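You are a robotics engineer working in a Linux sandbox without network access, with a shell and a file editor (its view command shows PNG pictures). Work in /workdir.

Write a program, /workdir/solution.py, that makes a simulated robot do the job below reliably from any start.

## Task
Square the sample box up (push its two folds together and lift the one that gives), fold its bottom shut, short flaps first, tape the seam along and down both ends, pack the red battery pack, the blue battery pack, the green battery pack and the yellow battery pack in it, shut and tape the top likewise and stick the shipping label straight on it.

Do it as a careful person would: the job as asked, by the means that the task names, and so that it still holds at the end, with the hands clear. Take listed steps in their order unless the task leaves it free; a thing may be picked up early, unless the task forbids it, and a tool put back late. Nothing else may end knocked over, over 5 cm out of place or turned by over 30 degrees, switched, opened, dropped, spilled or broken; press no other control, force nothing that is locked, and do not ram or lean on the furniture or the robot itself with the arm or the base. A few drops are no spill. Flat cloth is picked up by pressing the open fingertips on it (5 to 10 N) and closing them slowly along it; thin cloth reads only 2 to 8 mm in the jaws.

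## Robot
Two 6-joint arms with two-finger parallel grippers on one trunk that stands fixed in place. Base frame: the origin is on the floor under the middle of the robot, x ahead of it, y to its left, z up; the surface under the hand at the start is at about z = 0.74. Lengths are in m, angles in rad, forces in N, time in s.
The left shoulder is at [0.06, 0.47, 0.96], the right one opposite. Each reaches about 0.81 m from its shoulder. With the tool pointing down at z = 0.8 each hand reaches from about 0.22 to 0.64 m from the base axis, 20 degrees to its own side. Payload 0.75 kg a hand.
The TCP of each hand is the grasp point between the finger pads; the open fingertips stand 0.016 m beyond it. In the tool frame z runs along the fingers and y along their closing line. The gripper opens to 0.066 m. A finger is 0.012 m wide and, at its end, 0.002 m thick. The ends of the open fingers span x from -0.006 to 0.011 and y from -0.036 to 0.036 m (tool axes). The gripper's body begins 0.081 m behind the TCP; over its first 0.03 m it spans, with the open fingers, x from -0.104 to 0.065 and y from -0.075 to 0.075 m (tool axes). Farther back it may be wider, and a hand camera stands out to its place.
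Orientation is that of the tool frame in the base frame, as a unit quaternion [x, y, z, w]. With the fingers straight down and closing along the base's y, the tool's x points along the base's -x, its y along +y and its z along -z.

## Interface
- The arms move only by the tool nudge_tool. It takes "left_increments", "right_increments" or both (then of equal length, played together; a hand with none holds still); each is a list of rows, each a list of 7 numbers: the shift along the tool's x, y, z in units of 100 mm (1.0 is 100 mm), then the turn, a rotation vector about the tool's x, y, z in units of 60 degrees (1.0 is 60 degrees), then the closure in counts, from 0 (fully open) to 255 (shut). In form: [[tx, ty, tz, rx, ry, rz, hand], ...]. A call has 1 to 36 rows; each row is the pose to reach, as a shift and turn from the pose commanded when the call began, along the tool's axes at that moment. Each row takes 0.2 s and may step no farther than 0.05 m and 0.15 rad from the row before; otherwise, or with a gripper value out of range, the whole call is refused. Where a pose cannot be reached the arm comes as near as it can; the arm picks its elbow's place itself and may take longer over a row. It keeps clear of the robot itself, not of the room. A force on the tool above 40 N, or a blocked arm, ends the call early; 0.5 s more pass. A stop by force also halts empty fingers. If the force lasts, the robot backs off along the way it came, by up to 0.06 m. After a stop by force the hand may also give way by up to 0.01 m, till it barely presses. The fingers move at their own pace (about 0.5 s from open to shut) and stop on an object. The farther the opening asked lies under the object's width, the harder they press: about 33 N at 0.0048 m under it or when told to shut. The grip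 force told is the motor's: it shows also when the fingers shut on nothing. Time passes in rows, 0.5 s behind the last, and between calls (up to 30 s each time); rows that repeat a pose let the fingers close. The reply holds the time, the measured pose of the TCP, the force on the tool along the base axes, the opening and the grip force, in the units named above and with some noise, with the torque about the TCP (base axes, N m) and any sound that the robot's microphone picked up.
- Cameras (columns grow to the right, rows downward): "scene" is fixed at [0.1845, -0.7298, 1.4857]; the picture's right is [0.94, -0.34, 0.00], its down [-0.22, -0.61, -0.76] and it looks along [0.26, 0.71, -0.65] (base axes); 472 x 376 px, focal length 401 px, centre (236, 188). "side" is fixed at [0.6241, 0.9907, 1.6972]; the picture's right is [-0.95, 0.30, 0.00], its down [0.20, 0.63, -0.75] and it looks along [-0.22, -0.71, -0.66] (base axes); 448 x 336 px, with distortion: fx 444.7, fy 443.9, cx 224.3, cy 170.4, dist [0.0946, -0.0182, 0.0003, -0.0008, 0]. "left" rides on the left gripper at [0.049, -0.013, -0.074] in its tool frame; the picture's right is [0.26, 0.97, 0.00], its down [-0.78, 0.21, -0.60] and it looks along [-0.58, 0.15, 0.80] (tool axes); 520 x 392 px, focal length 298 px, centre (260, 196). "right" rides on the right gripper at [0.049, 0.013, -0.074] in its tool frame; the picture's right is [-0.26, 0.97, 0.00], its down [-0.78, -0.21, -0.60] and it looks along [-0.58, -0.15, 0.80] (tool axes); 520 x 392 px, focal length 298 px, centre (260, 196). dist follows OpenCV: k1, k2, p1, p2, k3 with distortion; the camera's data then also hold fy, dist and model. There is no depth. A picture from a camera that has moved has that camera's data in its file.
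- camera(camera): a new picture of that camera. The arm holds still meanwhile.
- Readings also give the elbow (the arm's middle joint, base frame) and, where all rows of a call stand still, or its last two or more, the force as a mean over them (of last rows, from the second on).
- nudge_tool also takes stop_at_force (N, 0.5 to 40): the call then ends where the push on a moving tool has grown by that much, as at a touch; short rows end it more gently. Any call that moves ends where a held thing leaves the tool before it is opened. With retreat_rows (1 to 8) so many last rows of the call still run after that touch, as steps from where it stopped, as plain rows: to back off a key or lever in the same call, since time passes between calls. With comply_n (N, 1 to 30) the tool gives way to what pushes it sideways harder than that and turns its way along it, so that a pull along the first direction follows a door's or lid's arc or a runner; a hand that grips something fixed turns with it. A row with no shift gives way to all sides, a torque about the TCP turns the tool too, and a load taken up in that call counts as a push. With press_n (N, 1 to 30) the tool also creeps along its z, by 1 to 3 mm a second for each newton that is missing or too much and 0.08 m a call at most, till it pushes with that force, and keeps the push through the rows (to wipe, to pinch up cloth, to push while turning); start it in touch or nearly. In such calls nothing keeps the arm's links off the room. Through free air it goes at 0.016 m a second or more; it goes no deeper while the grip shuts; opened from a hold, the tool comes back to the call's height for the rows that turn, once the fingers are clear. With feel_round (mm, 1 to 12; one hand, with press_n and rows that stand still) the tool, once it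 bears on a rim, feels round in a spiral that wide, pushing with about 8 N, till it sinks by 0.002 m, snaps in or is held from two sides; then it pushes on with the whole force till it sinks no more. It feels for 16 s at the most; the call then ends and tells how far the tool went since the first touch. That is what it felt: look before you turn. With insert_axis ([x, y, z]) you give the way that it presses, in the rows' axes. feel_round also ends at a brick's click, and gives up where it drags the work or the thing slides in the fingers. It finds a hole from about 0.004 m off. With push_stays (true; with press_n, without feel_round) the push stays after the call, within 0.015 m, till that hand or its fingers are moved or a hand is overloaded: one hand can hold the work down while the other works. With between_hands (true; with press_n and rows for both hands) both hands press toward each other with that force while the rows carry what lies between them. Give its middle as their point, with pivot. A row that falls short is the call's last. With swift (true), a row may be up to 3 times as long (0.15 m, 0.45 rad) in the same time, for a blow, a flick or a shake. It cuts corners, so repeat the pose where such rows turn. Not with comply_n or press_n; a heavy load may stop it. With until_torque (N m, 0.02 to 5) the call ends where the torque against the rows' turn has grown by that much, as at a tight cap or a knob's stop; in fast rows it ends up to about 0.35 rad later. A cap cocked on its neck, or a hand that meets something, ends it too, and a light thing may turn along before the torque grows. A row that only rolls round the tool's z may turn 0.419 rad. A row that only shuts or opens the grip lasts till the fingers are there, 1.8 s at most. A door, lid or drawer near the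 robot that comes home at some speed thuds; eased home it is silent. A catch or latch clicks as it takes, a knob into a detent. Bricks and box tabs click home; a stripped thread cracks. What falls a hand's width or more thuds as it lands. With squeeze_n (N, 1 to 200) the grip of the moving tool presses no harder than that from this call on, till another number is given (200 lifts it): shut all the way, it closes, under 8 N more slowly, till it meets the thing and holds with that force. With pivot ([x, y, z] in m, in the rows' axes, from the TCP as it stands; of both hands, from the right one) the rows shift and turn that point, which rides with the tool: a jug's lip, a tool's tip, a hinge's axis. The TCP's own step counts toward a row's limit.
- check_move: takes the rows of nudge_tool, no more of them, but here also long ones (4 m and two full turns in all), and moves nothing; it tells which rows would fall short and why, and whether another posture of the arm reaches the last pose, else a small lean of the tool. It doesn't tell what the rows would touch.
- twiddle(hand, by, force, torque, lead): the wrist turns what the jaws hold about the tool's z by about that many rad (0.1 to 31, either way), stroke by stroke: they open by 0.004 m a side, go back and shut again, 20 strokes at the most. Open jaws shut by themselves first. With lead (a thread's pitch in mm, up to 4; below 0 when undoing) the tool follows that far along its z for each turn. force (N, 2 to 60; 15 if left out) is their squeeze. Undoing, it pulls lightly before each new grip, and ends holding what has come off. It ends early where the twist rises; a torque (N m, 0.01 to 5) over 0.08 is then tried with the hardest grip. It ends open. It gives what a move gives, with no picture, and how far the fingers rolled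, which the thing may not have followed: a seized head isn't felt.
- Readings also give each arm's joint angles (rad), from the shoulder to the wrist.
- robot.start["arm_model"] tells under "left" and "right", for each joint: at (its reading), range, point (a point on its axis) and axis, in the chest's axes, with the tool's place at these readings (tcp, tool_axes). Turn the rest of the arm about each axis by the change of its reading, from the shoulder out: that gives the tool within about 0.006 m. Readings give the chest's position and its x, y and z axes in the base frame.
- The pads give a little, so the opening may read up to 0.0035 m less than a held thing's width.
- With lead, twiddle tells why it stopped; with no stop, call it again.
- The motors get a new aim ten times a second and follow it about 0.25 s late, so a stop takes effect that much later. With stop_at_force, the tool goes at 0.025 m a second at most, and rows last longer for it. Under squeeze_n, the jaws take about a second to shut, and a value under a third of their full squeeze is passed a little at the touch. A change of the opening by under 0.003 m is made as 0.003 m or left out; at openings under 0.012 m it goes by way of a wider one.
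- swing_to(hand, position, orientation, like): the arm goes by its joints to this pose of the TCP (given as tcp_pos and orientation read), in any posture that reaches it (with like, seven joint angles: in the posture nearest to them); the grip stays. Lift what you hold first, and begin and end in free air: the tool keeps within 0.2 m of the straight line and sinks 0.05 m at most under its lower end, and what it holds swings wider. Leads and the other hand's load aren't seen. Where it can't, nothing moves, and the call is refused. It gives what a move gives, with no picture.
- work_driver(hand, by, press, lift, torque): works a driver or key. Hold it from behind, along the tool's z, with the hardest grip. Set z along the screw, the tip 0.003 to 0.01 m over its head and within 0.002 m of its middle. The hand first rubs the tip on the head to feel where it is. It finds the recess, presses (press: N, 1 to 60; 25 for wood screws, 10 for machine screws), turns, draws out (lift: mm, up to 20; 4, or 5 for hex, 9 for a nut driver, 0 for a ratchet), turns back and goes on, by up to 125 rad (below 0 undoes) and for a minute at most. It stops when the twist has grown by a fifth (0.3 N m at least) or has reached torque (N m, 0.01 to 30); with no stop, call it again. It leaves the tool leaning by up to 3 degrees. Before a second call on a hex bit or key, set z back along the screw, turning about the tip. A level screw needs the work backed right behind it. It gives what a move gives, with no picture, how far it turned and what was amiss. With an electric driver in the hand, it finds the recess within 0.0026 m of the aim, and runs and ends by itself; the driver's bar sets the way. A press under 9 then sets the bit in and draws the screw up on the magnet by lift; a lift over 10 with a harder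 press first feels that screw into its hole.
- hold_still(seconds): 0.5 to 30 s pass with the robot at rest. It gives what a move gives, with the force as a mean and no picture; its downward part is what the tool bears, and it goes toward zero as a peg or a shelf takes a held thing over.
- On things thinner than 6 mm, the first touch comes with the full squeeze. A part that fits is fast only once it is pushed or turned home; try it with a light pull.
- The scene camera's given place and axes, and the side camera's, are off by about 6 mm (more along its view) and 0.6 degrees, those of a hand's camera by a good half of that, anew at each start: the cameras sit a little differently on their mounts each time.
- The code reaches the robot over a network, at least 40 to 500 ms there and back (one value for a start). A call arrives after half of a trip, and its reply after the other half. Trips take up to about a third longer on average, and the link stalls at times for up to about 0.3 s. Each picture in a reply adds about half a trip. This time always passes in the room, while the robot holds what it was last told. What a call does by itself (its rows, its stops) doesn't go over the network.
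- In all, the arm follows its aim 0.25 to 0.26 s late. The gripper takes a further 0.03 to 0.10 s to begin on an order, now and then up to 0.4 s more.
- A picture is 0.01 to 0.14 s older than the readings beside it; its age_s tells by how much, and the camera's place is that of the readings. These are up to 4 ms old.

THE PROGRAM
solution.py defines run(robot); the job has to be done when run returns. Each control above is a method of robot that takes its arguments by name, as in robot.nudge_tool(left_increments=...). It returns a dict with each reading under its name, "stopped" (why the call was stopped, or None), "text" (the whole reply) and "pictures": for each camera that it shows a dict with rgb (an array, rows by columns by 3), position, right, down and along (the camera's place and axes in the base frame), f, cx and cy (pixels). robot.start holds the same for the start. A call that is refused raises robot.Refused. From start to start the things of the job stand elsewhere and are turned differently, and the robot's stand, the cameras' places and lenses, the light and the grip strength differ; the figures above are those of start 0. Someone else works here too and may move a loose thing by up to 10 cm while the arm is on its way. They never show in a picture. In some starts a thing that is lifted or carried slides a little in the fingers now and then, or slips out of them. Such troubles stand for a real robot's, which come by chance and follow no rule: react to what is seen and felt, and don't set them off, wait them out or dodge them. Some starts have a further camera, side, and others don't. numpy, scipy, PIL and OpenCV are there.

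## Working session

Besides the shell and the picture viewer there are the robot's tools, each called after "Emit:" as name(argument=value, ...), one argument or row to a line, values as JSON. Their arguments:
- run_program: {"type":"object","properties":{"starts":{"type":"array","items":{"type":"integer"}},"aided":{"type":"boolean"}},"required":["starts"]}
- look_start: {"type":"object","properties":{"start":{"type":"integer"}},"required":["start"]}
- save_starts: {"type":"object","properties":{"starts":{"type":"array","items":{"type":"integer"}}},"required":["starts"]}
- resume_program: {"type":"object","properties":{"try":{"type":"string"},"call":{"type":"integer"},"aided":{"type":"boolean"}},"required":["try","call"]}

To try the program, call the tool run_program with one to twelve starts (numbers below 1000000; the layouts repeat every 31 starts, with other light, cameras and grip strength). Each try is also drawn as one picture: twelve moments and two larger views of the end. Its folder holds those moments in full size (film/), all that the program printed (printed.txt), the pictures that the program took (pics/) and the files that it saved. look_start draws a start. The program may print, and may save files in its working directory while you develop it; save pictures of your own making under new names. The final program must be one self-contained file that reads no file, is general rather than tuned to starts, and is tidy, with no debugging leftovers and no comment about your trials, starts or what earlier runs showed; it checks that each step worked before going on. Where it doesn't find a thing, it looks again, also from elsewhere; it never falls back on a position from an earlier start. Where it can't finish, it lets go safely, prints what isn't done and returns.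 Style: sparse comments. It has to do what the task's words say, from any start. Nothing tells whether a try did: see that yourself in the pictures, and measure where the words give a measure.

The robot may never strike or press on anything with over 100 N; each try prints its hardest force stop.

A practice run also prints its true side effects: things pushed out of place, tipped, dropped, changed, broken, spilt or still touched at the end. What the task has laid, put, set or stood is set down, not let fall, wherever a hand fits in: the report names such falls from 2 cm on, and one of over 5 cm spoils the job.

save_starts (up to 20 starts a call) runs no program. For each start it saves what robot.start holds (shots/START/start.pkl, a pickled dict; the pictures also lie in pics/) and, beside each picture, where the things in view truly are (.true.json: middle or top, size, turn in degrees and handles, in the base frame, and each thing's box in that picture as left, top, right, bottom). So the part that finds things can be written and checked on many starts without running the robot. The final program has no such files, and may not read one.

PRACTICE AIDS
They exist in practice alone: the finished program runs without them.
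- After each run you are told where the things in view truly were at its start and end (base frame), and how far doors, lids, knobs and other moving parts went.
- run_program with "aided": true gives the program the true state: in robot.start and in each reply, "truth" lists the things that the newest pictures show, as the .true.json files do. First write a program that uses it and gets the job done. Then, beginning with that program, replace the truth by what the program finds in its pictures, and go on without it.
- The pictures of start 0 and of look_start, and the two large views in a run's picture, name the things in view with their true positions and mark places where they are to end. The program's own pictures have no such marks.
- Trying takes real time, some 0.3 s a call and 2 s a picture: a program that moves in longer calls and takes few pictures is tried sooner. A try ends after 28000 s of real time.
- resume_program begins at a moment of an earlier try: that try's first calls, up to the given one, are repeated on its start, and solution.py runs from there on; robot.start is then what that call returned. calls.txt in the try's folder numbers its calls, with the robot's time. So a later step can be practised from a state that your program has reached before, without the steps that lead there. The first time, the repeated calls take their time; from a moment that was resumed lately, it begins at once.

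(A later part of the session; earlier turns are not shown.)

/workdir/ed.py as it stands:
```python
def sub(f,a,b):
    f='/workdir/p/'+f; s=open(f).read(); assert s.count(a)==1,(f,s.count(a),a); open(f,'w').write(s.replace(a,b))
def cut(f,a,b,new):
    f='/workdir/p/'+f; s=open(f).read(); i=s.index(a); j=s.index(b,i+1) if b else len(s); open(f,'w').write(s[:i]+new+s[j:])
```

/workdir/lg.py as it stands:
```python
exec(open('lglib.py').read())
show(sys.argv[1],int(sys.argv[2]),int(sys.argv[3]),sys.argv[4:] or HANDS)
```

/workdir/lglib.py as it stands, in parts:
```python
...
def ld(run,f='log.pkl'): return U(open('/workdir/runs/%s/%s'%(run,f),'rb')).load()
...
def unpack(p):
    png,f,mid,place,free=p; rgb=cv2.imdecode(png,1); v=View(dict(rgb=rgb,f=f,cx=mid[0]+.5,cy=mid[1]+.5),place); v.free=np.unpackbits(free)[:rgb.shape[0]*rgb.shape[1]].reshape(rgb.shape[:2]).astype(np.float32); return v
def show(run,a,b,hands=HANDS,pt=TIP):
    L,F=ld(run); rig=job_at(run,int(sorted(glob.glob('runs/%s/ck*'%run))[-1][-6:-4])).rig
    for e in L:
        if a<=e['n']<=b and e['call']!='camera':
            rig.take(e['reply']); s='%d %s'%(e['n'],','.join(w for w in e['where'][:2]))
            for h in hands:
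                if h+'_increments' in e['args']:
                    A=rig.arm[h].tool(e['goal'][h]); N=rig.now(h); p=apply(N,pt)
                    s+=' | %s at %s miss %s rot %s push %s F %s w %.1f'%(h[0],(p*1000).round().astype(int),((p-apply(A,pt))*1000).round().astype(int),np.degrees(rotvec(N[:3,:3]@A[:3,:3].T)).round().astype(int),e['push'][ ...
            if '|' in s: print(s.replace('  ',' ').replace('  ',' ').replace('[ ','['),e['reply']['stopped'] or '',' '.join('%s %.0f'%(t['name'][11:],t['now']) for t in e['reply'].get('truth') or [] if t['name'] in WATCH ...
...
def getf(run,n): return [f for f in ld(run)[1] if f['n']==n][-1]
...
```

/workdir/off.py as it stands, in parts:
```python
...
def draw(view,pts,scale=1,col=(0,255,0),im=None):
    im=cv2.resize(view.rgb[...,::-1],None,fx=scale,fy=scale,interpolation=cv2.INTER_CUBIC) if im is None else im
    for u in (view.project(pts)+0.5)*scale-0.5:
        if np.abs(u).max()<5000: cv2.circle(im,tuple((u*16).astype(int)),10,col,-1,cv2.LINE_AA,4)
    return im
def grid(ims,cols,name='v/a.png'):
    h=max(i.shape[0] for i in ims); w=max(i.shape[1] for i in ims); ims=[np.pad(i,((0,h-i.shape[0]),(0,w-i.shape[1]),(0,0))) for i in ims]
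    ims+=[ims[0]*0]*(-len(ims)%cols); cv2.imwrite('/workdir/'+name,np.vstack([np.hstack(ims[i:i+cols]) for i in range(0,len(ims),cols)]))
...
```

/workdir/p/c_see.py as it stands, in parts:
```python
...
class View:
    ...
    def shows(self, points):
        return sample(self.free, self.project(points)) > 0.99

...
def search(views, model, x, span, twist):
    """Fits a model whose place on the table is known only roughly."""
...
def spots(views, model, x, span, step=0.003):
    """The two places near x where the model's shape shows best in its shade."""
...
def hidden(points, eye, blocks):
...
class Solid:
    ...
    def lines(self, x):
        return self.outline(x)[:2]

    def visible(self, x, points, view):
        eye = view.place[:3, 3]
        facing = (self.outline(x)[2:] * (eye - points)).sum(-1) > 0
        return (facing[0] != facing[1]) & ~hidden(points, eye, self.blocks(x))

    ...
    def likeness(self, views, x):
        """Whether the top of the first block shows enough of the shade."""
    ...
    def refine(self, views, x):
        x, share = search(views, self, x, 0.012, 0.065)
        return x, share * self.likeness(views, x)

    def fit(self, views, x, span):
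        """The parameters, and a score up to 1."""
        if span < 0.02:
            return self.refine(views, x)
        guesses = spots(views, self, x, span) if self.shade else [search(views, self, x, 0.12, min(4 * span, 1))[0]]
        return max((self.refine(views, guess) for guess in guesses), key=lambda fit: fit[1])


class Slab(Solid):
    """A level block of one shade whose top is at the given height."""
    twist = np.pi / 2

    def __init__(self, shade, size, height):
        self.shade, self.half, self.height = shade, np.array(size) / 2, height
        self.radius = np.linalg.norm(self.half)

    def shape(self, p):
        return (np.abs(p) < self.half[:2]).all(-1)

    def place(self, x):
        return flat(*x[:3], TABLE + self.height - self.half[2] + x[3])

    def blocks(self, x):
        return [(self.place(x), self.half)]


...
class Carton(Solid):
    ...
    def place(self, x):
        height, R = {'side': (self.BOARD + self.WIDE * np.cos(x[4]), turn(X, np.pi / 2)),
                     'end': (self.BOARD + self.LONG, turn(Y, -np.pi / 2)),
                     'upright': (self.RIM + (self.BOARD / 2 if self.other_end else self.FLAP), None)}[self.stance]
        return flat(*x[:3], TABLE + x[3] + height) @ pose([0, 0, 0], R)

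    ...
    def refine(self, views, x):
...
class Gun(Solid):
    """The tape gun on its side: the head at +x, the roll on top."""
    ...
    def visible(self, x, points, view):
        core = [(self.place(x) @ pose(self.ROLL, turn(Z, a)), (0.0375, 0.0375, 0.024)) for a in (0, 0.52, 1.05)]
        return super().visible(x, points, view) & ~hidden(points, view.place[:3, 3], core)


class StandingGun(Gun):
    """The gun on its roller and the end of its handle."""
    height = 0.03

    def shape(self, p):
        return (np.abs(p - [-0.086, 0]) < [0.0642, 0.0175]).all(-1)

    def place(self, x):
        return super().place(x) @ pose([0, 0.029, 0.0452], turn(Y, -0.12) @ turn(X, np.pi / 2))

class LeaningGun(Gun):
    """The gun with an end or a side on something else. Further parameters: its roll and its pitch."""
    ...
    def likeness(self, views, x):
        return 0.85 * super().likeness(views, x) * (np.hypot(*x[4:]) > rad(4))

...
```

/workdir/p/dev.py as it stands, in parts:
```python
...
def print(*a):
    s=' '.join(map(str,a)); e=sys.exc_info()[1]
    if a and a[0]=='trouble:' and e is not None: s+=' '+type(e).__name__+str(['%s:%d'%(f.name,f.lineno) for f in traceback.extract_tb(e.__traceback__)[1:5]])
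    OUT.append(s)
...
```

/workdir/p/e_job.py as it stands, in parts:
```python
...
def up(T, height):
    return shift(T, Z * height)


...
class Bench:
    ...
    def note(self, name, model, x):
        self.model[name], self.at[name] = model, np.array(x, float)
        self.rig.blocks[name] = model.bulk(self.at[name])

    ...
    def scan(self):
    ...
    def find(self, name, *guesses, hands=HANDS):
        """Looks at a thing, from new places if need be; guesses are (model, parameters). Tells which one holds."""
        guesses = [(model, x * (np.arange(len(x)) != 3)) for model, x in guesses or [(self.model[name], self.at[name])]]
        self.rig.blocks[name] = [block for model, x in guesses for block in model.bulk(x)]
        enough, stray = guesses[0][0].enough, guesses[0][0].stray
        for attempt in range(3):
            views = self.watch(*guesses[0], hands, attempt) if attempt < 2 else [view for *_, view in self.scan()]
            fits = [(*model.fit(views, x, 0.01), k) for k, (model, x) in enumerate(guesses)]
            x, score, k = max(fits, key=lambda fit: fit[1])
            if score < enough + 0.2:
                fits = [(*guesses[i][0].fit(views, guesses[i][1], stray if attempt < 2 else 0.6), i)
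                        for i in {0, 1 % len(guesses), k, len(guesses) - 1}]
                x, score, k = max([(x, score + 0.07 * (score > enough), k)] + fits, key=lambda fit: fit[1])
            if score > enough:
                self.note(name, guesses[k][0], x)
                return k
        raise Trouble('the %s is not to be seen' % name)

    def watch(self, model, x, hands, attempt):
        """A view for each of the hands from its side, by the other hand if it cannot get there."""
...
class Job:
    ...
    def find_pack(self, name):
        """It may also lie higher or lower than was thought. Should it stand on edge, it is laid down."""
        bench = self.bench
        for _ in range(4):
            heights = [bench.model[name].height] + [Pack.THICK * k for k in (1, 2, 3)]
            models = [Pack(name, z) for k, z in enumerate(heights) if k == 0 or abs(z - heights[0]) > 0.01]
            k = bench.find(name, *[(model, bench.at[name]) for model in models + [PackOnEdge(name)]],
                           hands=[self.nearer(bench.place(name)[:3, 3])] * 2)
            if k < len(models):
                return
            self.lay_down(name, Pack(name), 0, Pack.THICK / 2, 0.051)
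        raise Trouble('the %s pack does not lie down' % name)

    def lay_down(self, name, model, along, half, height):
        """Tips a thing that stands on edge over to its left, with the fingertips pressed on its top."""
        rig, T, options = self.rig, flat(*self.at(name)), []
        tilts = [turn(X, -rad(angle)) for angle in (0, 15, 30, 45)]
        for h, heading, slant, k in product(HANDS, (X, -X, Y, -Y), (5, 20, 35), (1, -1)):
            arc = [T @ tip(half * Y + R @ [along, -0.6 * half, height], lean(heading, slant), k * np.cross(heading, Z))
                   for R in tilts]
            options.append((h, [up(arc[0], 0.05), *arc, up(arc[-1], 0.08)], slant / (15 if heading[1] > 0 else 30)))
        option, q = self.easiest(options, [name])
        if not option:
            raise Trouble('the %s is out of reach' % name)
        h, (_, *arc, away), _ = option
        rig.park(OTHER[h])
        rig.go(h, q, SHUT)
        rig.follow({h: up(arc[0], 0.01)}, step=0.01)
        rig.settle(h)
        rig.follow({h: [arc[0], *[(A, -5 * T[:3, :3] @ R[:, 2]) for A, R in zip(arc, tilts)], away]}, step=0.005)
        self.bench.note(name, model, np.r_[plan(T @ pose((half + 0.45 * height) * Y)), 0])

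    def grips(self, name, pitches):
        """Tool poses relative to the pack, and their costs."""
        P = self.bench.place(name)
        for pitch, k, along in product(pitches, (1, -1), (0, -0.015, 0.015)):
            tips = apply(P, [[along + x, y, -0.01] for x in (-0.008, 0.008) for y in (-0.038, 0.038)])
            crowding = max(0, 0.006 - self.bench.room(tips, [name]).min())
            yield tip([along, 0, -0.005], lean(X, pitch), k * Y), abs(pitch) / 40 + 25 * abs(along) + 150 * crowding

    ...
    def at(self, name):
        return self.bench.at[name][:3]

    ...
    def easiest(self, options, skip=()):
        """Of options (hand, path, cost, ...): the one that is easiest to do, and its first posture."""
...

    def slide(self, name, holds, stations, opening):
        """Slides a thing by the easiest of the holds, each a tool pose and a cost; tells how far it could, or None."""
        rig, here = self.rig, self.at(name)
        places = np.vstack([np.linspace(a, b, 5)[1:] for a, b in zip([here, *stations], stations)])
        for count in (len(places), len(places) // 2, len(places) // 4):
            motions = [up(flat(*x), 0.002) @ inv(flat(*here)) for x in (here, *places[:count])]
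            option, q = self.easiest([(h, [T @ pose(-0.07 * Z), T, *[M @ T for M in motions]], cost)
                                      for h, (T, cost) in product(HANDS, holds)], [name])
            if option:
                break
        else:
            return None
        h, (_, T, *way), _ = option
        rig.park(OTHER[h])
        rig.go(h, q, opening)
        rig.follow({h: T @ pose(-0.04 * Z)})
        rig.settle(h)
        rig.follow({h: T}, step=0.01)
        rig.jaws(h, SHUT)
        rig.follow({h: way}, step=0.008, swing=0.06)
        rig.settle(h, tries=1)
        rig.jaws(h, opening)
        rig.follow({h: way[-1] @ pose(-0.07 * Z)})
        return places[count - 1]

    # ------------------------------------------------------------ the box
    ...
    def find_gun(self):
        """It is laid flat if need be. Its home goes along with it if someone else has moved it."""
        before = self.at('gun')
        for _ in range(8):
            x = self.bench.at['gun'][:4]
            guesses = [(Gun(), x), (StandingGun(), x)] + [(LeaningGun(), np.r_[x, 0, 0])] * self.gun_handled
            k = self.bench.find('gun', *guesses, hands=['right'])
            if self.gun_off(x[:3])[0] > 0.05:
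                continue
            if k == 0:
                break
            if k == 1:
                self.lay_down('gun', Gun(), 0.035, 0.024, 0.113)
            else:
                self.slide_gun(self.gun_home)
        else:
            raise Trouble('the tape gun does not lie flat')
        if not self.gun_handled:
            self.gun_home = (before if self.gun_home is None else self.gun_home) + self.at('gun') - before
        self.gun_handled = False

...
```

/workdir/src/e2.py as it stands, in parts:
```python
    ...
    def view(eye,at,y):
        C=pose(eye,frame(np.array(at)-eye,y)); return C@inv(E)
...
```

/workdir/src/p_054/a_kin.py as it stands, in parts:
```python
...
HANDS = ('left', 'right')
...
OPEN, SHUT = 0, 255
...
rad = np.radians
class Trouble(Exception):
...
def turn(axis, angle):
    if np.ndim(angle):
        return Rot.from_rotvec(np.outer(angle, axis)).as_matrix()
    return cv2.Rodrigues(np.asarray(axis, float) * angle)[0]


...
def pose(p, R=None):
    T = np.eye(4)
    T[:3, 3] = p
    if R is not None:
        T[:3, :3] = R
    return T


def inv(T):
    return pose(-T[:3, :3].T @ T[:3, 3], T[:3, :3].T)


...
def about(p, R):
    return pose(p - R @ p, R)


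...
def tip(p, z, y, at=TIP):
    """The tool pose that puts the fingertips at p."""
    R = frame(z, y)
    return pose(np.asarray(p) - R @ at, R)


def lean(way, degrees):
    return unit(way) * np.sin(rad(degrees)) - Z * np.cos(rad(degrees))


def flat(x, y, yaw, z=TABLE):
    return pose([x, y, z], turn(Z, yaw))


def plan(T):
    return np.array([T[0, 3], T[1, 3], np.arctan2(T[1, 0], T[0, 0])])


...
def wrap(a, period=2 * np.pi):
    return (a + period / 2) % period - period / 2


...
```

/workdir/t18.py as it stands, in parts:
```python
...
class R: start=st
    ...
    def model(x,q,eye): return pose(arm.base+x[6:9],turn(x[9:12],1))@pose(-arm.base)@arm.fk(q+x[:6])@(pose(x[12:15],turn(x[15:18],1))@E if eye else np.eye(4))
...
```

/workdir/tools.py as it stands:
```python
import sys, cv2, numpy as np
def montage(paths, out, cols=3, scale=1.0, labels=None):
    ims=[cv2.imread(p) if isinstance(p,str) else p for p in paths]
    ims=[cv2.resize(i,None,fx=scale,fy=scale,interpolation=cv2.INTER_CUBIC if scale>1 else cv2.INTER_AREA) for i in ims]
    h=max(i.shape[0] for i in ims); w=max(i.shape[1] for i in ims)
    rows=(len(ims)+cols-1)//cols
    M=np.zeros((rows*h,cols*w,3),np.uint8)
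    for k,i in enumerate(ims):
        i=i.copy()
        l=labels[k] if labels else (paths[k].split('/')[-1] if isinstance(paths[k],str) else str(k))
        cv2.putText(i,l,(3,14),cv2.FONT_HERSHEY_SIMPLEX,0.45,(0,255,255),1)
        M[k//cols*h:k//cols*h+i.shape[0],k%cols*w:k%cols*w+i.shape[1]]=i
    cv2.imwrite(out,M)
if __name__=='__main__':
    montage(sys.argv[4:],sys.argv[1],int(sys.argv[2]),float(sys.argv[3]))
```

Emit:
resume_program(
  try="054_start17",
  call=336,
  aided=true,
)

```text
start 17: the program ran to its end; ended at 854 s after 88 calls; force stops 0; side effects: none; picture: runs/057_start17/film.png
truly, at the start (base frame, m): sample box middle [0.409, -0.066, 0.742], turned -87.0 degrees; battery pack middle [0.412, 0.116, 0.75], turned -28.0 degrees; sample box inside top [0.37, -0.068, 0.818], turned -87.0 degrees; battery pack middle [0.297, 0.239, 0.75], turned -73.0 degrees; battery pack middle [0.619, -0.056, 0.75], turned 66.0 degrees; battery pack middle [0.525, 0.123, 0.75], turned 87.0 degrees; shipping label middle [0.634, 0.095, 0.815], turned -88.0 degrees; sample box back bottom flap middle [0.333, -0.22, 0.751], turned to 0.0 degrees (shut 90.0, open 0.0); sample box front bottom flap middle [0.325, -0.07, 0.742], turned to 0.0 degrees (shut 90.0, open 0.0); sample box left bottom flap middle [0.328, -0.035, 0.748], turned to 0.0 degrees (shut 90.0, open 0.0); sample box back wall middle [0.416, -0.216, 0.751], turned to 178.0 degrees (shut 90.0, open 0.0); sample box right bottom flap middle [0.338, -0.255, 0.744], turned to -0.0 degrees (shut 90.0, open 0.0); sample box left wall middle [0.407, -0.031, 0.748], turned to 2.0 degrees (shut 90.0, open 0.0); clipboard middle [0.5, 0.325, 0.746], turned -88.0 degrees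; sample box right wall middle [0.418, -0.251, 0.744], turned to 2.0 degrees (shut 90.0, open 0.0); sample box left top flap middle [0.487, -0.027, 0.748], turned to 0.0 degrees (shut 90.0, open 0.0)
truly, at the end (base frame, m): sample box middle [0.364, -0.123, 0.861], turned -1.0 degrees; battery pack middle [0.514, 0.196, 0.75], turned 0.0 degrees; battery pack middle [0.297, 0.239, 0.75], turned -73.0 degrees; battery pack middle [0.573, -0.227, 0.75], turned 90.0 degrees; battery pack middle [0.309, 0.357, 0.75], turned -2.0 degrees; shipping label middle [0.634, 0.095, 0.815], turned -88.0 degrees; red tape gun middle [0.342, -0.386, 0.789], turned 115.0 degrees; sample box front bottom flap middle [0.364, -0.095, 0.933], turned to 47.3 degrees (shut 90.0, open 0.0); sample box left bottom flap middle [0.294, -0.046, 0.903], turned to 90.3 degrees (shut 90.0, open 0.0); sample box right bottom flap middle [0.442, -0.046, 0.903], turned to 90.9 degrees (shut 90.0, open 0.0); clipboard middle [0.5, 0.325, 0.746], turned -88.0 degrees; sample box left wall middle [0.256, -0.044, 0.861], turned to 87.7 degrees (shut 90.0, open 0.0); sample box back bottom flap middle [0.371, 0.002, 0.933], turned to 47.8 degrees (shut 90.0, open 0.0); sample box front top flap middle [0.364, -0.122, 0.778], turned to 1.5 degrees (shut 90.0, open 0.0); sample box back wall middle [0.372, 0.031, 0.861], turned to 92.3 degrees (shut 90.0, open 0.0)
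truly, parts that move: sample box back bottom flap turns from 90 (shut) to 0 (open) degrees: 0 at the start, 0 to 47.8 on the way, 47.8 at the end; sample box front bottom flap turns from 90 (shut) to 0 (open) degrees: 0 at the start, 0 to 47.3 on the way, 47.3 at the end; sample box left bottom flap turns from 90 (shut) to 0 (open) degrees: 0 at the start, 0 to 90.3 on the way, 90.3 at the end; sample box back wall turns from 90 (shut) to 0 (open) degrees: 178 at the start, 92.3 to 178 on the way, 92.3 at the end; sample box right bottom flap turns from 90 (shut) to 0 (open) degrees: -0 at the start, -0 to 90.9 on the way, 90.9 at the end; sample box left wall turns from 90 (shut) to 0 (open) degrees: 2 at the start, 2 to 87.7 on the way, 87.7 at the end; sample box right wall turns from 90 (shut) to 0 (open) degrees: 2 at the start, 2 to 87.7 on the way, 87.7 at the end; sample box left top flap turns from 90 (shut) to 0 (open) degrees: 0 at the start, 0 to 0 on the way, 0 at the end
[]
FAILED Trouble('the gun is not to be seen') [('<module>', 1), ('lost', 2425), ('stow_gun', 2026), ('find_gun', 1907), ('find', 2298), ('find', 1174)]
```

```bash
cd /workdir; cut -c1-200 runs/057_start17/out.txt
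```

```text
resumed /workdir/runs/054_start17/ck09.pkl 664.2 664.2
  [309] gun k=1 looks=1 share 0.69 at 341.5 -382.1 115.5 -0.2 | err -0.6 0.4 0.1 -20.2
  [312] gun k=1 looks=1 share 0.82 at 341.8 -383.5 116.2 -0.2 | err -0.3 -1.0 0.8 -20.2
  [390] gun k=None looks=2 share 0.07 at 274.7 -416.6 116.2 0.0 | err -67.4 -34.1 0.8 -20.0
FAILED Trouble('the gun is not to be seen') [('<module>', 1), ('lost', 2425), ('stow_gun', 2026), ('find_gun', 1907), ('find', 2298), ('find', 1174)]
```

```bash
cd /workdir; sed -i "s#rig=job_at(run,int(sorted(glob.glob('runs/%s/ck\*'%run))\[-1\]\[-6:-4\])).rig#rig=(job_at(run,int(sorted(glob.glob('runs/%s/ck*'%run))[-1][-6:-4])) if glob.glob('runs/%s/ck*'%run) else job_at(os.environ['CK'],9)).rig#" lglib.py; CK=054_start17 python3 lg.py 057_start17 312 322 | cut -c1-220; cat > t60.py <<'EOF'
exec(open('lglib.py').read())
f=getf('057_start17',390); ims=[]
x0=f['guesses'][0][1]
for V in f['views']:
    V=[unpack(p) for p in V]
    for m,x in ((Gun(),x0),(StandingGun(),x0),(LeaningGun(),np.r_[x0,0,0])):
        for g in spots(V,m,x,0.3):
            y,s=m.refine(V,g); print(len(V),type(m).__name__,g[:2].round(3),np.degrees(g[2]).round(),y[:2].round(3),np.degrees(y[2]).round(),'%.2f'%s)
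    m=StandingGun(); y=np.array([0.3418,-0.3835,rad(116),0]); print(m.refine(V,y),m.likeness(V,y))
    P,_=m.lines(y); ims.append(draw(V[0],P[m.visible(y,P,V[0])],1.5))
grid(ims,2)
EOF
python3 t60.py
```

```text
313 <module>:1,lost:2425 | l at [307 385 1095] miss [-1 -1 -3] rot [0 0 0] push [0 0 0] F [-2 0 -1] w 66.0  right wall 88
314 <module>:1,lost:2425 | r at [318 -358 903] miss [0 -1 0] rot [0 0 0] push [0 0 0] F [3 1 0] w 0.0  right wall 88
315 <module>:1,lost:2425 | r at [318 -357 863] miss [0 -1 0] rot [0 0 0] push [0 0 0] F [1 -1 2] w 0.0  right wall 88
316 <module>:1,lost:2425 | r at [243 -395 900] miss [1 -1 -10] rot [0 0 0] push [0 0 0] F [-1 -1 -2] w 0.0  
317 <module>:1,lost:2425 | r at [244 -395 910] miss [1 -1 0] rot [0 0 0] push [0 0 0] F [0 0 -1] w 0.0  
318 <module>:1,lost:2425 | r at [233 -399 1001] miss [0 1 0] rot [0 0 0] push [0 0 0] F [-2 -1 0] w 65.7  
319 <module>:1,lost:2425 | r at [232 -399 1002] miss [0 0 1] rot [0 0 0] push [0 0 0] F [-2 -1 -2] w 65.7  
321 <module>:1,lost:2425 | r at [274 -605 981] miss [2 -1 1] rot [0 0 0] push [0 0 0] F [-1 1 -1] w 65.7  
322 <module>:1,lost:2425 | r at [274 -605 981] miss [2 -1 1] rot [0 0 0] push [0 0 0] F [-1 1 -2] w 65.7  
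1 Gun [ 0.351 -0.406] -64.0 [ 0.358 -0.409] -64.0 0.13
1 Gun [ 0.393 -0.403] 225.0 [ 0.405 -0.418] 229.0 0.00
1 StandingGun [ 0.363 -0.379] 105.0 [ 0.361 -0.376] 106.0 0.35
1 StandingGun [ 0.405 -0.538] 285.0 [ 0.404 -0.547] 282.0 0.35
1 LeaningGun [ 0.351 -0.406] -64.0 [ 0.365 -0.42 ] -61.0 0.11
1 LeaningGun [ 0.393 -0.403] 225.0 [ 0.407 -0.415] 224.0 0.00
(array([ 0.3412, -0.3842,  2.0477, -0.0004]), 0.5622185468673706) 1.0
1 Gun [ 0.348 -0.397] 293.0 [ 0.35  -0.404] 297.0 0.40
1 Gun [ 0.348 -0.439] 285.0 [ 0.344 -0.425] 282.0 0.28
1 StandingGun [ 0.408 -0.547] 285.0 [ 0.407 -0.541] 282.0 0.23
1 StandingGun [ 0.363 -0.382] 105.0 [ 0.367 -0.381] 104.0 0.36
1 LeaningGun [ 0.348 -0.397] 293.0 [ 0.346 -0.411] 287.0 0.34
1 LeaningGun [ 0.348 -0.439] 285.0 [ 0.349 -0.422] 285.0 0.39
(array([ 0.3385, -0.3835,  2.0048, -0.    ]), 0.4351821839809418) 1.0
```

```bash
cd /workdir; cat > e.py <<'EOF'
from ed import *
cut('e_job.py','    def lay_down(self','    def grips(','''    def lay_down(self, name, model, along, half, height, opening):
        """Takes a thing that stands on edge by its top and tips it over to its left, if need be after turning it."""
        T = flat(*self.at(name)) @ pose(along * X)
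        holds = [(T @ tip(Z * (height - 0.028), lean(X, slant), k * Y), abs(slant) / 30)
                 for slant, k in product((0, 20, -20, 40, -40), (1, -1))]
        turns = list(product(rad([0, 45, -45, 90, -90, 135, -135]), rad([55, 38])))
        ways = [[up(T, 0.002) @ flat(0, 0, yaw * s, 0) @ about(half * Y, turn(X, -roll * t)) @ inv(T)
                 for s, t in ((0, 0), (0.5, 0), (1, 0), (1, 0.5), (1, 1))] for yaw, roll in turns]
        k = self.move(name, holds, ways, opening)
        if k is None:
            raise Trouble('the %s is out of reach' % name)
        self.bench.note(name, model, np.r_[plan(T @ flat(0, 0, turns[k][0]) @ pose([-along, half + 0.45 * height, 0])), 0])

''')
sub('e_job.py','Pack.THICK / 2, 0.051)','Pack.THICK / 2, 0.051, 110)')
sub('e_job.py','0.035, 0.024, 0.113)','0.035, 0.024, 0.113, OPEN)')
cut('e_job.py','    def slide(self, name','        h, (_, T, *way), _ = option','''    def slide(self, name, holds, stations, opening):
        """Slides a thing over the table; tells how far it could, or None."""
        here = self.at(name)
        places = np.vstack([here] + [np.linspace(a, b, 5)[1:] for a, b in zip([here, *stations], stations)])
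        motions = [up(flat(*x), 0.002) @ inv(flat(*here)) for x in places]
        counts = [(len(places) - 1) // n for n in (1, 2, 4)]
        k = self.move(name, holds, [motions[:count + 1] for count in counts], opening)
        return None if k is None else places[counts[k]]

    def move(self, name, holds, ways, opening):
        """Moves a thing the first way that can be done, by the easiest hold (a tool pose and a cost); tells which."""
        rig = self.rig
        for k, motions in enumerate(ways):
            option, q = self.easiest([(h, [T @ pose(-0.07 * Z), T, *[M @ T for M in motions]], cost)
                                      for h, (T, cost) in product(HANDS, holds)], [name])
            if option:
                break
        else:
            return None
''')
sub('e_job.py','''        return places[count - 1]
''','''        return k
''')
cut('e_job.py','''        enough, stray =''','''        raise Trouble('the %s is not to be seen' % name)''','''        aim, enough, stray = guesses[0], guesses[0][0].enough, guesses[0][0].stray
        for attempt in range(4):
            views = [view for *_, view in self.scan()] if attempt == 2 else self.watch(*aim, hands, attempt % 3)
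            fits = [(*model.fit(views, x, 0.01), k) for k, (model, x) in enumerate(guesses)]
            x, score, k = max(fits, key=lambda fit: fit[1])
            if score < enough + 0.2:
                fits = [(*guesses[i][0].fit(views, guesses[i][1], stray if attempt < 2 else 0.6), i)
                        for i in {0, 1 % len(guesses), k, len(guesses) - 1}]
                x, score, k = max([(x, score + 0.07 * (score > enough), k)] + fits, key=lambda fit: fit[1])
            if score > enough:
                self.note(name, guesses[k][0], x)
                return k
            if score > 0.6 * enough:
                aim = guesses[k][0], x
''')
sub('c_see.py','''        guesses = spots(views, self, x, span) if self.shade else [search(views, self, x, 0.12, min(4 * span, 1))[0]]
''','''        guesses = spots(views, self, x, span) if self.shade else [search(views, self, x, 0.12, min(4 * span, 1))[0]]
        if isinstance(self, Gun):
            guesses += [search(views, self, guess, 0.032, 0.26)[0] for guess in guesses]
''')
EOF
python3 e.py; cat > t60.py <<'EOF'
exec(open('lglib.py').read())
for run,n in (('057_start17',390),('056_start17',405),('056_start17',322),('055_start17',538),('054_start17',410),('054_start54',811)):
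  f=getf(run,n); t=[t for t in f['T'] if t['name']=='red tape gun'][-1]; print(run,t['centre'],t['yaw'],t['tilt'])
  x0=f['guesses'][0][1]
  for V in f['views']:
    V=[unpack(p) for p in V]; t0=time.time(); s=''
    for m,x in ((Gun(),x0),(StandingGun(),x0),(LeaningGun(),np.r_[x0,0,0])):
        y,sc=m.fit(V,x,0.3); s+='%s %s %d %.2f | '%(type(m).__name__[0],y[:2].round(3),np.degrees(wrap(y[2])),sc)
    print('   ',s,'%.0fs'%(time.time()-t0))
EOF
python3 t60.py
```

```text
057_start17 [0.342, -0.386, 0.789] 115.0 90
    G [ 0.358 -0.409] -64 0.13 | S [ 0.341 -0.384] 117 0.57 | L [ 0.365 -0.42 ] -61 0.11 |  11s
    G [ 0.339 -0.402] -77 0.41 | S [ 0.342 -0.365] 118 0.42 | L [ 0.349 -0.422] -74 0.39 |  11s
056_start17 [0.251, -0.501, 0.79] 124.0 97
    G [ 0.287 -0.585] 88 0.00 | S [ 0.232 -0.55 ] 178 0.13 | L [ 0.281 -0.583] 93 0.00 |  11s
    G [ 0.252 -0.513] -59 0.05 | S [ 0.341 -0.663] -69 0.56 | L [ 0.247 -0.49 ] -68 0.06 |  10s
056_start17 [0.289, -0.421, 0.789] 133.0 90
    G [ 0.305 -0.469] -57 0.02 | S [ 0.426 -0.566] -49 0.81 | L [ 0.338 -0.472] -112 0.03 |  10s
055_start17 [0.416, -0.247, 0.775] 34.0 13
    G [ 0.42  -0.243] 40 0.17 | S [ 0.313 -0.322] -151 0.27 | L [ 0.42  -0.245] 33 0.81 |  10s
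    G [ 0.417 -0.236] 35 0.55 | S [ 0.3   -0.336] -137 0.44 | L [ 0.42  -0.251] 35 0.71 |  11s
054_start17 [0.659, -0.206, 0.774] 91.0 9
    G [ 0.626 -0.185] 28 0.00 | S [ 0.672 -0.248] -94 0.51 | L [ 0.639 -0.181] 28 0.12 |  12s
    G [ 0.646 -0.358] 38 0.00 | S [ 0.664 -0.399] -109 0.22 | L [ 0.639 -0.364] 33 0.02 |  11sTraceback (most recent call last):
  File "/workdir/t60.py", line 3, in <module>
    f=getf(run,n); t=[t for t in f['T'] if t['name']=='red tape gun'][-1]; print(run,t['centre'],t['yaw'],t['tilt'])
                     ~~~~~~~~~~~~~~~~~~~~~~~~~~~~~~~~~~~~~~~~~~~~~~~~^^^^
IndexError: list index out of range
```

```bash
cd /workdir; cat > e.py <<'EOF'
from ed import *
cut('c_see.py','''        guesses = spots(views, self, x, span) if self.shade''','''

class Slab''','''        return max((self.refine(views, guess) for guess in self.guesses(views, x, span)), key=lambda fit: fit[1])

    def guesses(self, views, x, span):
        return spots(views, self, x, span) if self.shade else [search(views, self, x, 0.12, min(4 * span, 1))[0]]
''')
sub('c_see.py','''        return super().visible(x, points, view) & ~hidden(points, view.place[:3, 3], core)
''','''        return super().visible(x, points, view) & ~hidden(points, view.place[:3, 3], core)

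    def likeness(self, views, x):
        shown = max(view.shows(self.lines(x)[0]).mean() for view in views)
        return max(0.5, super().likeness(views, x)) * min(1.0, shown / 0.6)

    def guesses(self, views, x, span):
        """The red handle alone does not tell at which end the head is."""
        found = super().guesses(views, x, span)
        found += [np.r_[plan(flat(*x[:3]) @ about(self.HANDLE[0][:3, 3], turn(Z, np.pi))), x[3:]] for x in found]
        return [search(views, self, x, 0.036, 0.26)[0] for x in found]
''')
EOF
python3 e.py; sed -i "s/,('054_start54',811)//" t60.py; python3 t60.py; cat > t59.py <<'EOF'
exec(open('lglib.py').read())
for run in sorted(glob.glob('runs/054_*')):
    L,F=ld(run[5:]); s=run[9:]
    for f in F:
        if f['name']!='gun': continue
        V=[unpack(p) for p in f['views'][-1]]
        s+=' %s%.2f'%('n' if f['k']=='near' else '',Gun().likeness(V,f['x']))
    print(s)
EOF
python3 t59.py
```

```text
057_start17 [0.342, -0.386, 0.789] 115.0 90
    G [ 0.252 -0.279] 119 0.17 | S [ 0.341 -0.384] 117 0.58 | L [ 0.482 -0.27 ] 47 0.14 |  12s
    G [ 0.339 -0.402] -77 0.41 | S [ 0.342 -0.387] 117 0.49 | L [ 0.345 -0.414] -75 0.38 |  13s
056_start17 [0.251, -0.501, 0.79] 124.0 97
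    G [ 0.263 -0.556] 106 0.13 | S [ 0.33 -0.54] 3 0.14 | L [ 0.281 -0.552] 101 0.13 |  11s
    G [ 0.241 -0.506] -71 0.15 | S [ 0.341 -0.663] -69 0.46 | L [ 0.247 -0.49 ] -68 0.15 |  13s
056_start17 [0.289, -0.421, 0.789] 133.0 90
    G [ 0.152 -0.314] 132 0.16 | S [ 0.294 -0.421] 134 0.69 | L [ 0.144 -0.305] 132 0.16 |  13s
055_start17 [0.416, -0.247, 0.775] 34.0 13
    G [ 0.421 -0.244] 39 0.23 | S [ 0.304 -0.327] -155 0.30 | L [ 0.42  -0.245] 33 0.81 |  13s
    G [ 0.417 -0.236] 35 0.55 | S [ 0.3   -0.336] -137 0.44 | L [ 0.42 -0.25] 35 0.70 |  13s
054_start17 [0.659, -0.206, 0.774] 91.0 9
    G [ 0.655 -0.198] 77 0.22 | S [ 0.668 -0.069] 73 0.38 | L [ 0.63  -0.197] 51 0.35 |  12s
    G [ 0.648 -0.382] 85 0.15 | S [ 0.673 -0.402] -98 0.20 | L [ 0.686 -0.41 ] 87 0.13 |  12s
start13 1.00 n1.00 1.00 1.00 n1.00 1.00
start17 1.00 n1.00 0.50 0.50 0.50
start18 1.00 n1.00 1.00 1.00 n1.00 1.00
start24 1.00 n0.99 1.00 1.00 n0.98 1.00
start29 1.00 n1.00 1.00 1.00 n1.00 1.00
start38 1.00 n0.98 1.00 1.00 n1.00 1.00
start41 1.00 n1.00 1.00 1.00 n1.00 1.00 n1.00 1.00 n1.00 1.00 n1.00
start43 1.00 n1.00 1.00 1.00 n1.00 1.00
start47
start54 1.00 n1.00 1.00 1.00 n1.00 0.50 1.00 1.00
```

```bash
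cd /workdir; cat > e.py <<'EOF'
from ed import *
sub('c_see.py','''        found += [np.r_[plan(flat(*x[:3]) @ about(self.HANDLE[0][:3, 3], turn(Z, np.pi))), x[3:]] for x in found]
        return [search(views, self, x, 0.036, 0.26)[0] for x in found]
''','''        turned = [np.r_[plan(flat(*x[:3]) @ about(self.HANDLE[0][:3, 3], turn(Z, np.pi))), x[3:]] for x in found]
        return found + [search(views, self, x, 0.036, 0.26)[0] for x in found + turned]
''')
EOF
python3 e.py; ./mk.sh "$(cat exp.py)
CFG.update(fix=False,strict=False,resume=['054_start17'],ck=('054_start17',9),do='lost(job,spy,[0.4456,-0.3245,0.09,0]); drop_test(job,spy,[(\"out\",0.5),(\"out\",0.7),(\"back\",0.5),(\"back\",0.3)])')"
```

```text
(no output)
```

Emit:
resume_program(
  try="054_start17",
  call=336,
  aided=true,
)

```text
start 17: the program ran to its end; ended at 736 s after 25 calls; force stops 1, the hardest at 40 N; side effects: order gun is still touched; picture: runs/058_start17/film.png
truly, at the start (base frame, m): sample box middle [0.409, -0.066, 0.742], turned -87.0 degrees; battery pack middle [0.412, 0.116, 0.75], turned -28.0 degrees; sample box inside top [0.37, -0.068, 0.818], turned -87.0 degrees; battery pack middle [0.297, 0.239, 0.75], turned -73.0 degrees; battery pack middle [0.619, -0.056, 0.75], turned 66.0 degrees; battery pack middle [0.525, 0.123, 0.75], turned 87.0 degrees; shipping label middle [0.634, 0.095, 0.815], turned -88.0 degrees; sample box back bottom flap middle [0.333, -0.22, 0.751], turned to 0.0 degrees (shut 90.0, open 0.0); sample box front bottom flap middle [0.325, -0.07, 0.742], turned to 0.0 degrees (shut 90.0, open 0.0); sample box left bottom flap middle [0.328, -0.035, 0.748], turned to 0.0 degrees (shut 90.0, open 0.0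); sample box back wall middle [0.416, -0.216, 0.751], turned to 178.0 degrees (shut 90.0, open 0.0); sample box right bottom flap middle [0.338, -0.255, 0.744], turned to -0.0 degrees (shut 90.0, open 0.0); sample box left wall middle [0.407, -0.031, 0.748], turned to 2.0 degrees (shut 90.0, open 0.0); clipboard middle [0.5, 0.325, 0.746], turned -88.0 degrees; sample box right wall middle [0.418, -0.251, 0.744], turned to 2.0 degrees (shut 90.0, open 0.0); sample box left top flap middle [0.487, -0.027, 0.748], turned to 0.0 degrees (shut 90.0, open 0.0)
truly, at the end (base frame, m): sample box middle [0.364, -0.123, 0.861], turned -1.0 degrees; battery pack middle [0.514, 0.196, 0.75], turned 0.0 degrees; battery pack middle [0.297, 0.239, 0.75], turned -73.0 degrees; battery pack middle [0.573, -0.227, 0.75], turned 90.0 degrees; battery pack middle [0.309, 0.357, 0.75], turned -2.0 degrees; shipping label middle [0.634, 0.095, 0.815], turned -88.0 degrees; red tape gun middle [0.297, -0.418, 0.79], turned 135.0 degrees; sample box front top flap middle [0.364, -0.122, 0.778], turned to 1.5 degrees (shut 90.0, open 0.0); spare tape roll middle [0.36, -0.685, 0.764], turned 90.0 degrees; sample box front bottom flap middle [0.364, -0.095, 0.933], turned to 47.3 degrees (shut 90.0, open 0.0); sample box left wall middle [0.256, -0.044, 0.861], turned to 87.7 degrees (shut 90.0, open 0.0); sample box left bottom flap middle [0.294, -0.046, 0.903], turned to 90.3 degrees (shut 90.0, open 0.0); sample box left top flap middle [0.256, -0.044, 0.782], turned to 0.0 degrees (shut 90.0, open 0.0); sample box right bottom flap middle [0.442, -0.046, 0.903], turned to 90.9 degrees (shut 90.0, open 0.0); clipboard middle [0.5, 0.325, 0.746], turned -88.0 degrees; spare tape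 roll middle [0.54, -0.69, 0.764], turned 90.0 degrees
truly, parts that move: sample box back bottom flap turns from 90 (shut) to 0 (open) degrees: 0 at the start, 0 to 47.8 on the way, 47.8 at the end; sample box front bottom flap turns from 90 (shut) to 0 (open) degrees: 0 at the start, 0 to 47.3 on the way, 47.3 at the end; sample box left bottom flap turns from 90 (shut) to 0 (open) degrees: 0 at the start, 0 to 90.3 on the way, 90.3 at the end; sample box back wall turns from 90 (shut) to 0 (open) degrees: 178 at the start, 92.3 to 178 on the way, 92.3 at the end; sample box right bottom flap turns from 90 (shut) to 0 (open) degrees: -0 at the start, -0 to 90.9 on the way, 90.9 at the end; sample box left wall turns from 90 (shut) to 0 (open) degrees: 2 at the start, 2 to 87.7 on the way, 87.7 at the end; sample box right wall turns from 90 (shut) to 0 (open) degrees: 2 at the start, 2 to 87.7 on the way, 87.7 at the end; sample box left top flap turns from 90 (shut) to 0 (open) degrees: 0 at the start, 0 to 0 on the way, 0 at the end
[]
FAILED Trouble('stopped in row 4 (right hand): the force on the tool passed its limit at 40 N (the readings are from after the stop); the commanded pose is now the measured one') [('<module>', 1), ('l
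```

```bash
cd /workdir; cut -c1-180 runs/058_start17/out.txt
```

```text
resumed /workdir/runs/054_start17/ck09.pkl 664.2 664.2
  [309] gun k=1 looks=1 share 0.69 at 344.3 -389.0 115.7 -0.1 | err 2.1 -6.5 0.3 -20.1
  [312] gun k=1 looks=1 share 0.77 at 341.6 -382.9 116.2 -0.2 | err -0.5 -0.4 0.9 -20.2
  [323] gun k=1 looks=1 share 0.52 at 248.9 -420.0 141.0 -0.0 | err -48.4 -5.2 4.6 -21.0
   [327] ['<module>:1', 'lost:2440'] stopped in row 4 (right hand): the force on the tool passed its limit at 40 N (the readings are from after the stop); the commanded pose is now
FAILED Trouble('stopped in row 4 (right hand): the force on the tool passed its limit at 40 N (the readings are from after the stop); the commanded pose is now the measured one') [
```

```bash
cd /workdir; CK=054_start17 python3 lg.py 058_start17 312 327 | cut -c1-160; python3 tools.py v/a.png 3 1 runs/058_start17/film/*0[5-9]*.png runs/058_start17/film/*1[01]*.png runs/058_start17/pics/*right.png; ls runs/058_start17/pics | tail -4
```

```text
313 <module>:1,lost:2440 | l at [307 385 1094] miss [-1 0 -4] rot [0 1 0] push [0 0 0] F [1 0 -1] w 66.0  right wall 88
314 <module>:1,lost:2440 | r at [345 -391 878] miss [-1 1 -1] rot [0 0 0] push [0 0 0] F [0 0 0] w 65.7  right wall 88
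315 <module>:1,lost:2440 | r at [337 -374 856] miss [0 0 0] rot [0 0 0] push [0 0 0] F [1 0 1] w 65.7  right wall 88
316 <module>:1,lost:2440 | r at [325 -352 824] miss [-1 0 -1] rot [0 0 0] push [0 0 0] F [0 0 1] w 65.7  right wall 88
317 <module>:1,lost:2440 | r at [325 -351 824] miss [-1 0 -1] rot [0 0 0] push [0 0 0] F [1 -1 4] w 53.7  right wall 88
318 <module>:1,lost:2440 | r at [274 -377 823] miss [-1 0 -1] rot [0 0 0] push [0 0 0] F [1 0 -2] w 53.7  right wall 88
319 <module>:1,lost:2440 | r at [274 -376 824] miss [-1 1 0] rot [0 0 0] push [0 0 0] F [1 -1 -1] w 66.0  right wall 88
320 <module>:1,lost:2440 | r at [265 -431 865] miss [0 1 -1] rot [0 0 0] push [0 0 0] F [0 0 -2] w 65.7  
321 <module>:1,lost:2440 | r at [232 -399 1001] miss [0 0 0] rot [0 0 0] push [0 0 0] F [0 0 -2] w 65.7  
322 <module>:1,lost:2440 | r at [232 -399 1002] miss [0 0 1] rot [0 0 0] push [0 0 0] F [0 0 -2] w 65.7  
324 <module>:1,lost:2440 | l at [308 385 1097] miss [0 0 -1] rot [0 0 0] push [0 0 0] F [0 -1 0] w 66.0  
325 <module>:1,lost:2440 | r at [241 -413 891] miss [0 0 1] rot [0 0 0] push [0 0 0] F [1 0 1] w 65.7  
326 <module>:1,lost:2440 | r at [233 -406 863] miss [0 0 1] rot [0 0 -1] push [0 0 0] F [0 1 1] w 65.7  
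327 <module>:1,lost:2440 | r at [237 -395 837] miss [15 3 12] rot [1 -2 -1] push [0 0 0] F [3 0 0] w 66.0 stopped in row 4 (right hand): the force on the tool p
393_right.json
393_right.png
405_right.json
405_right.png
```

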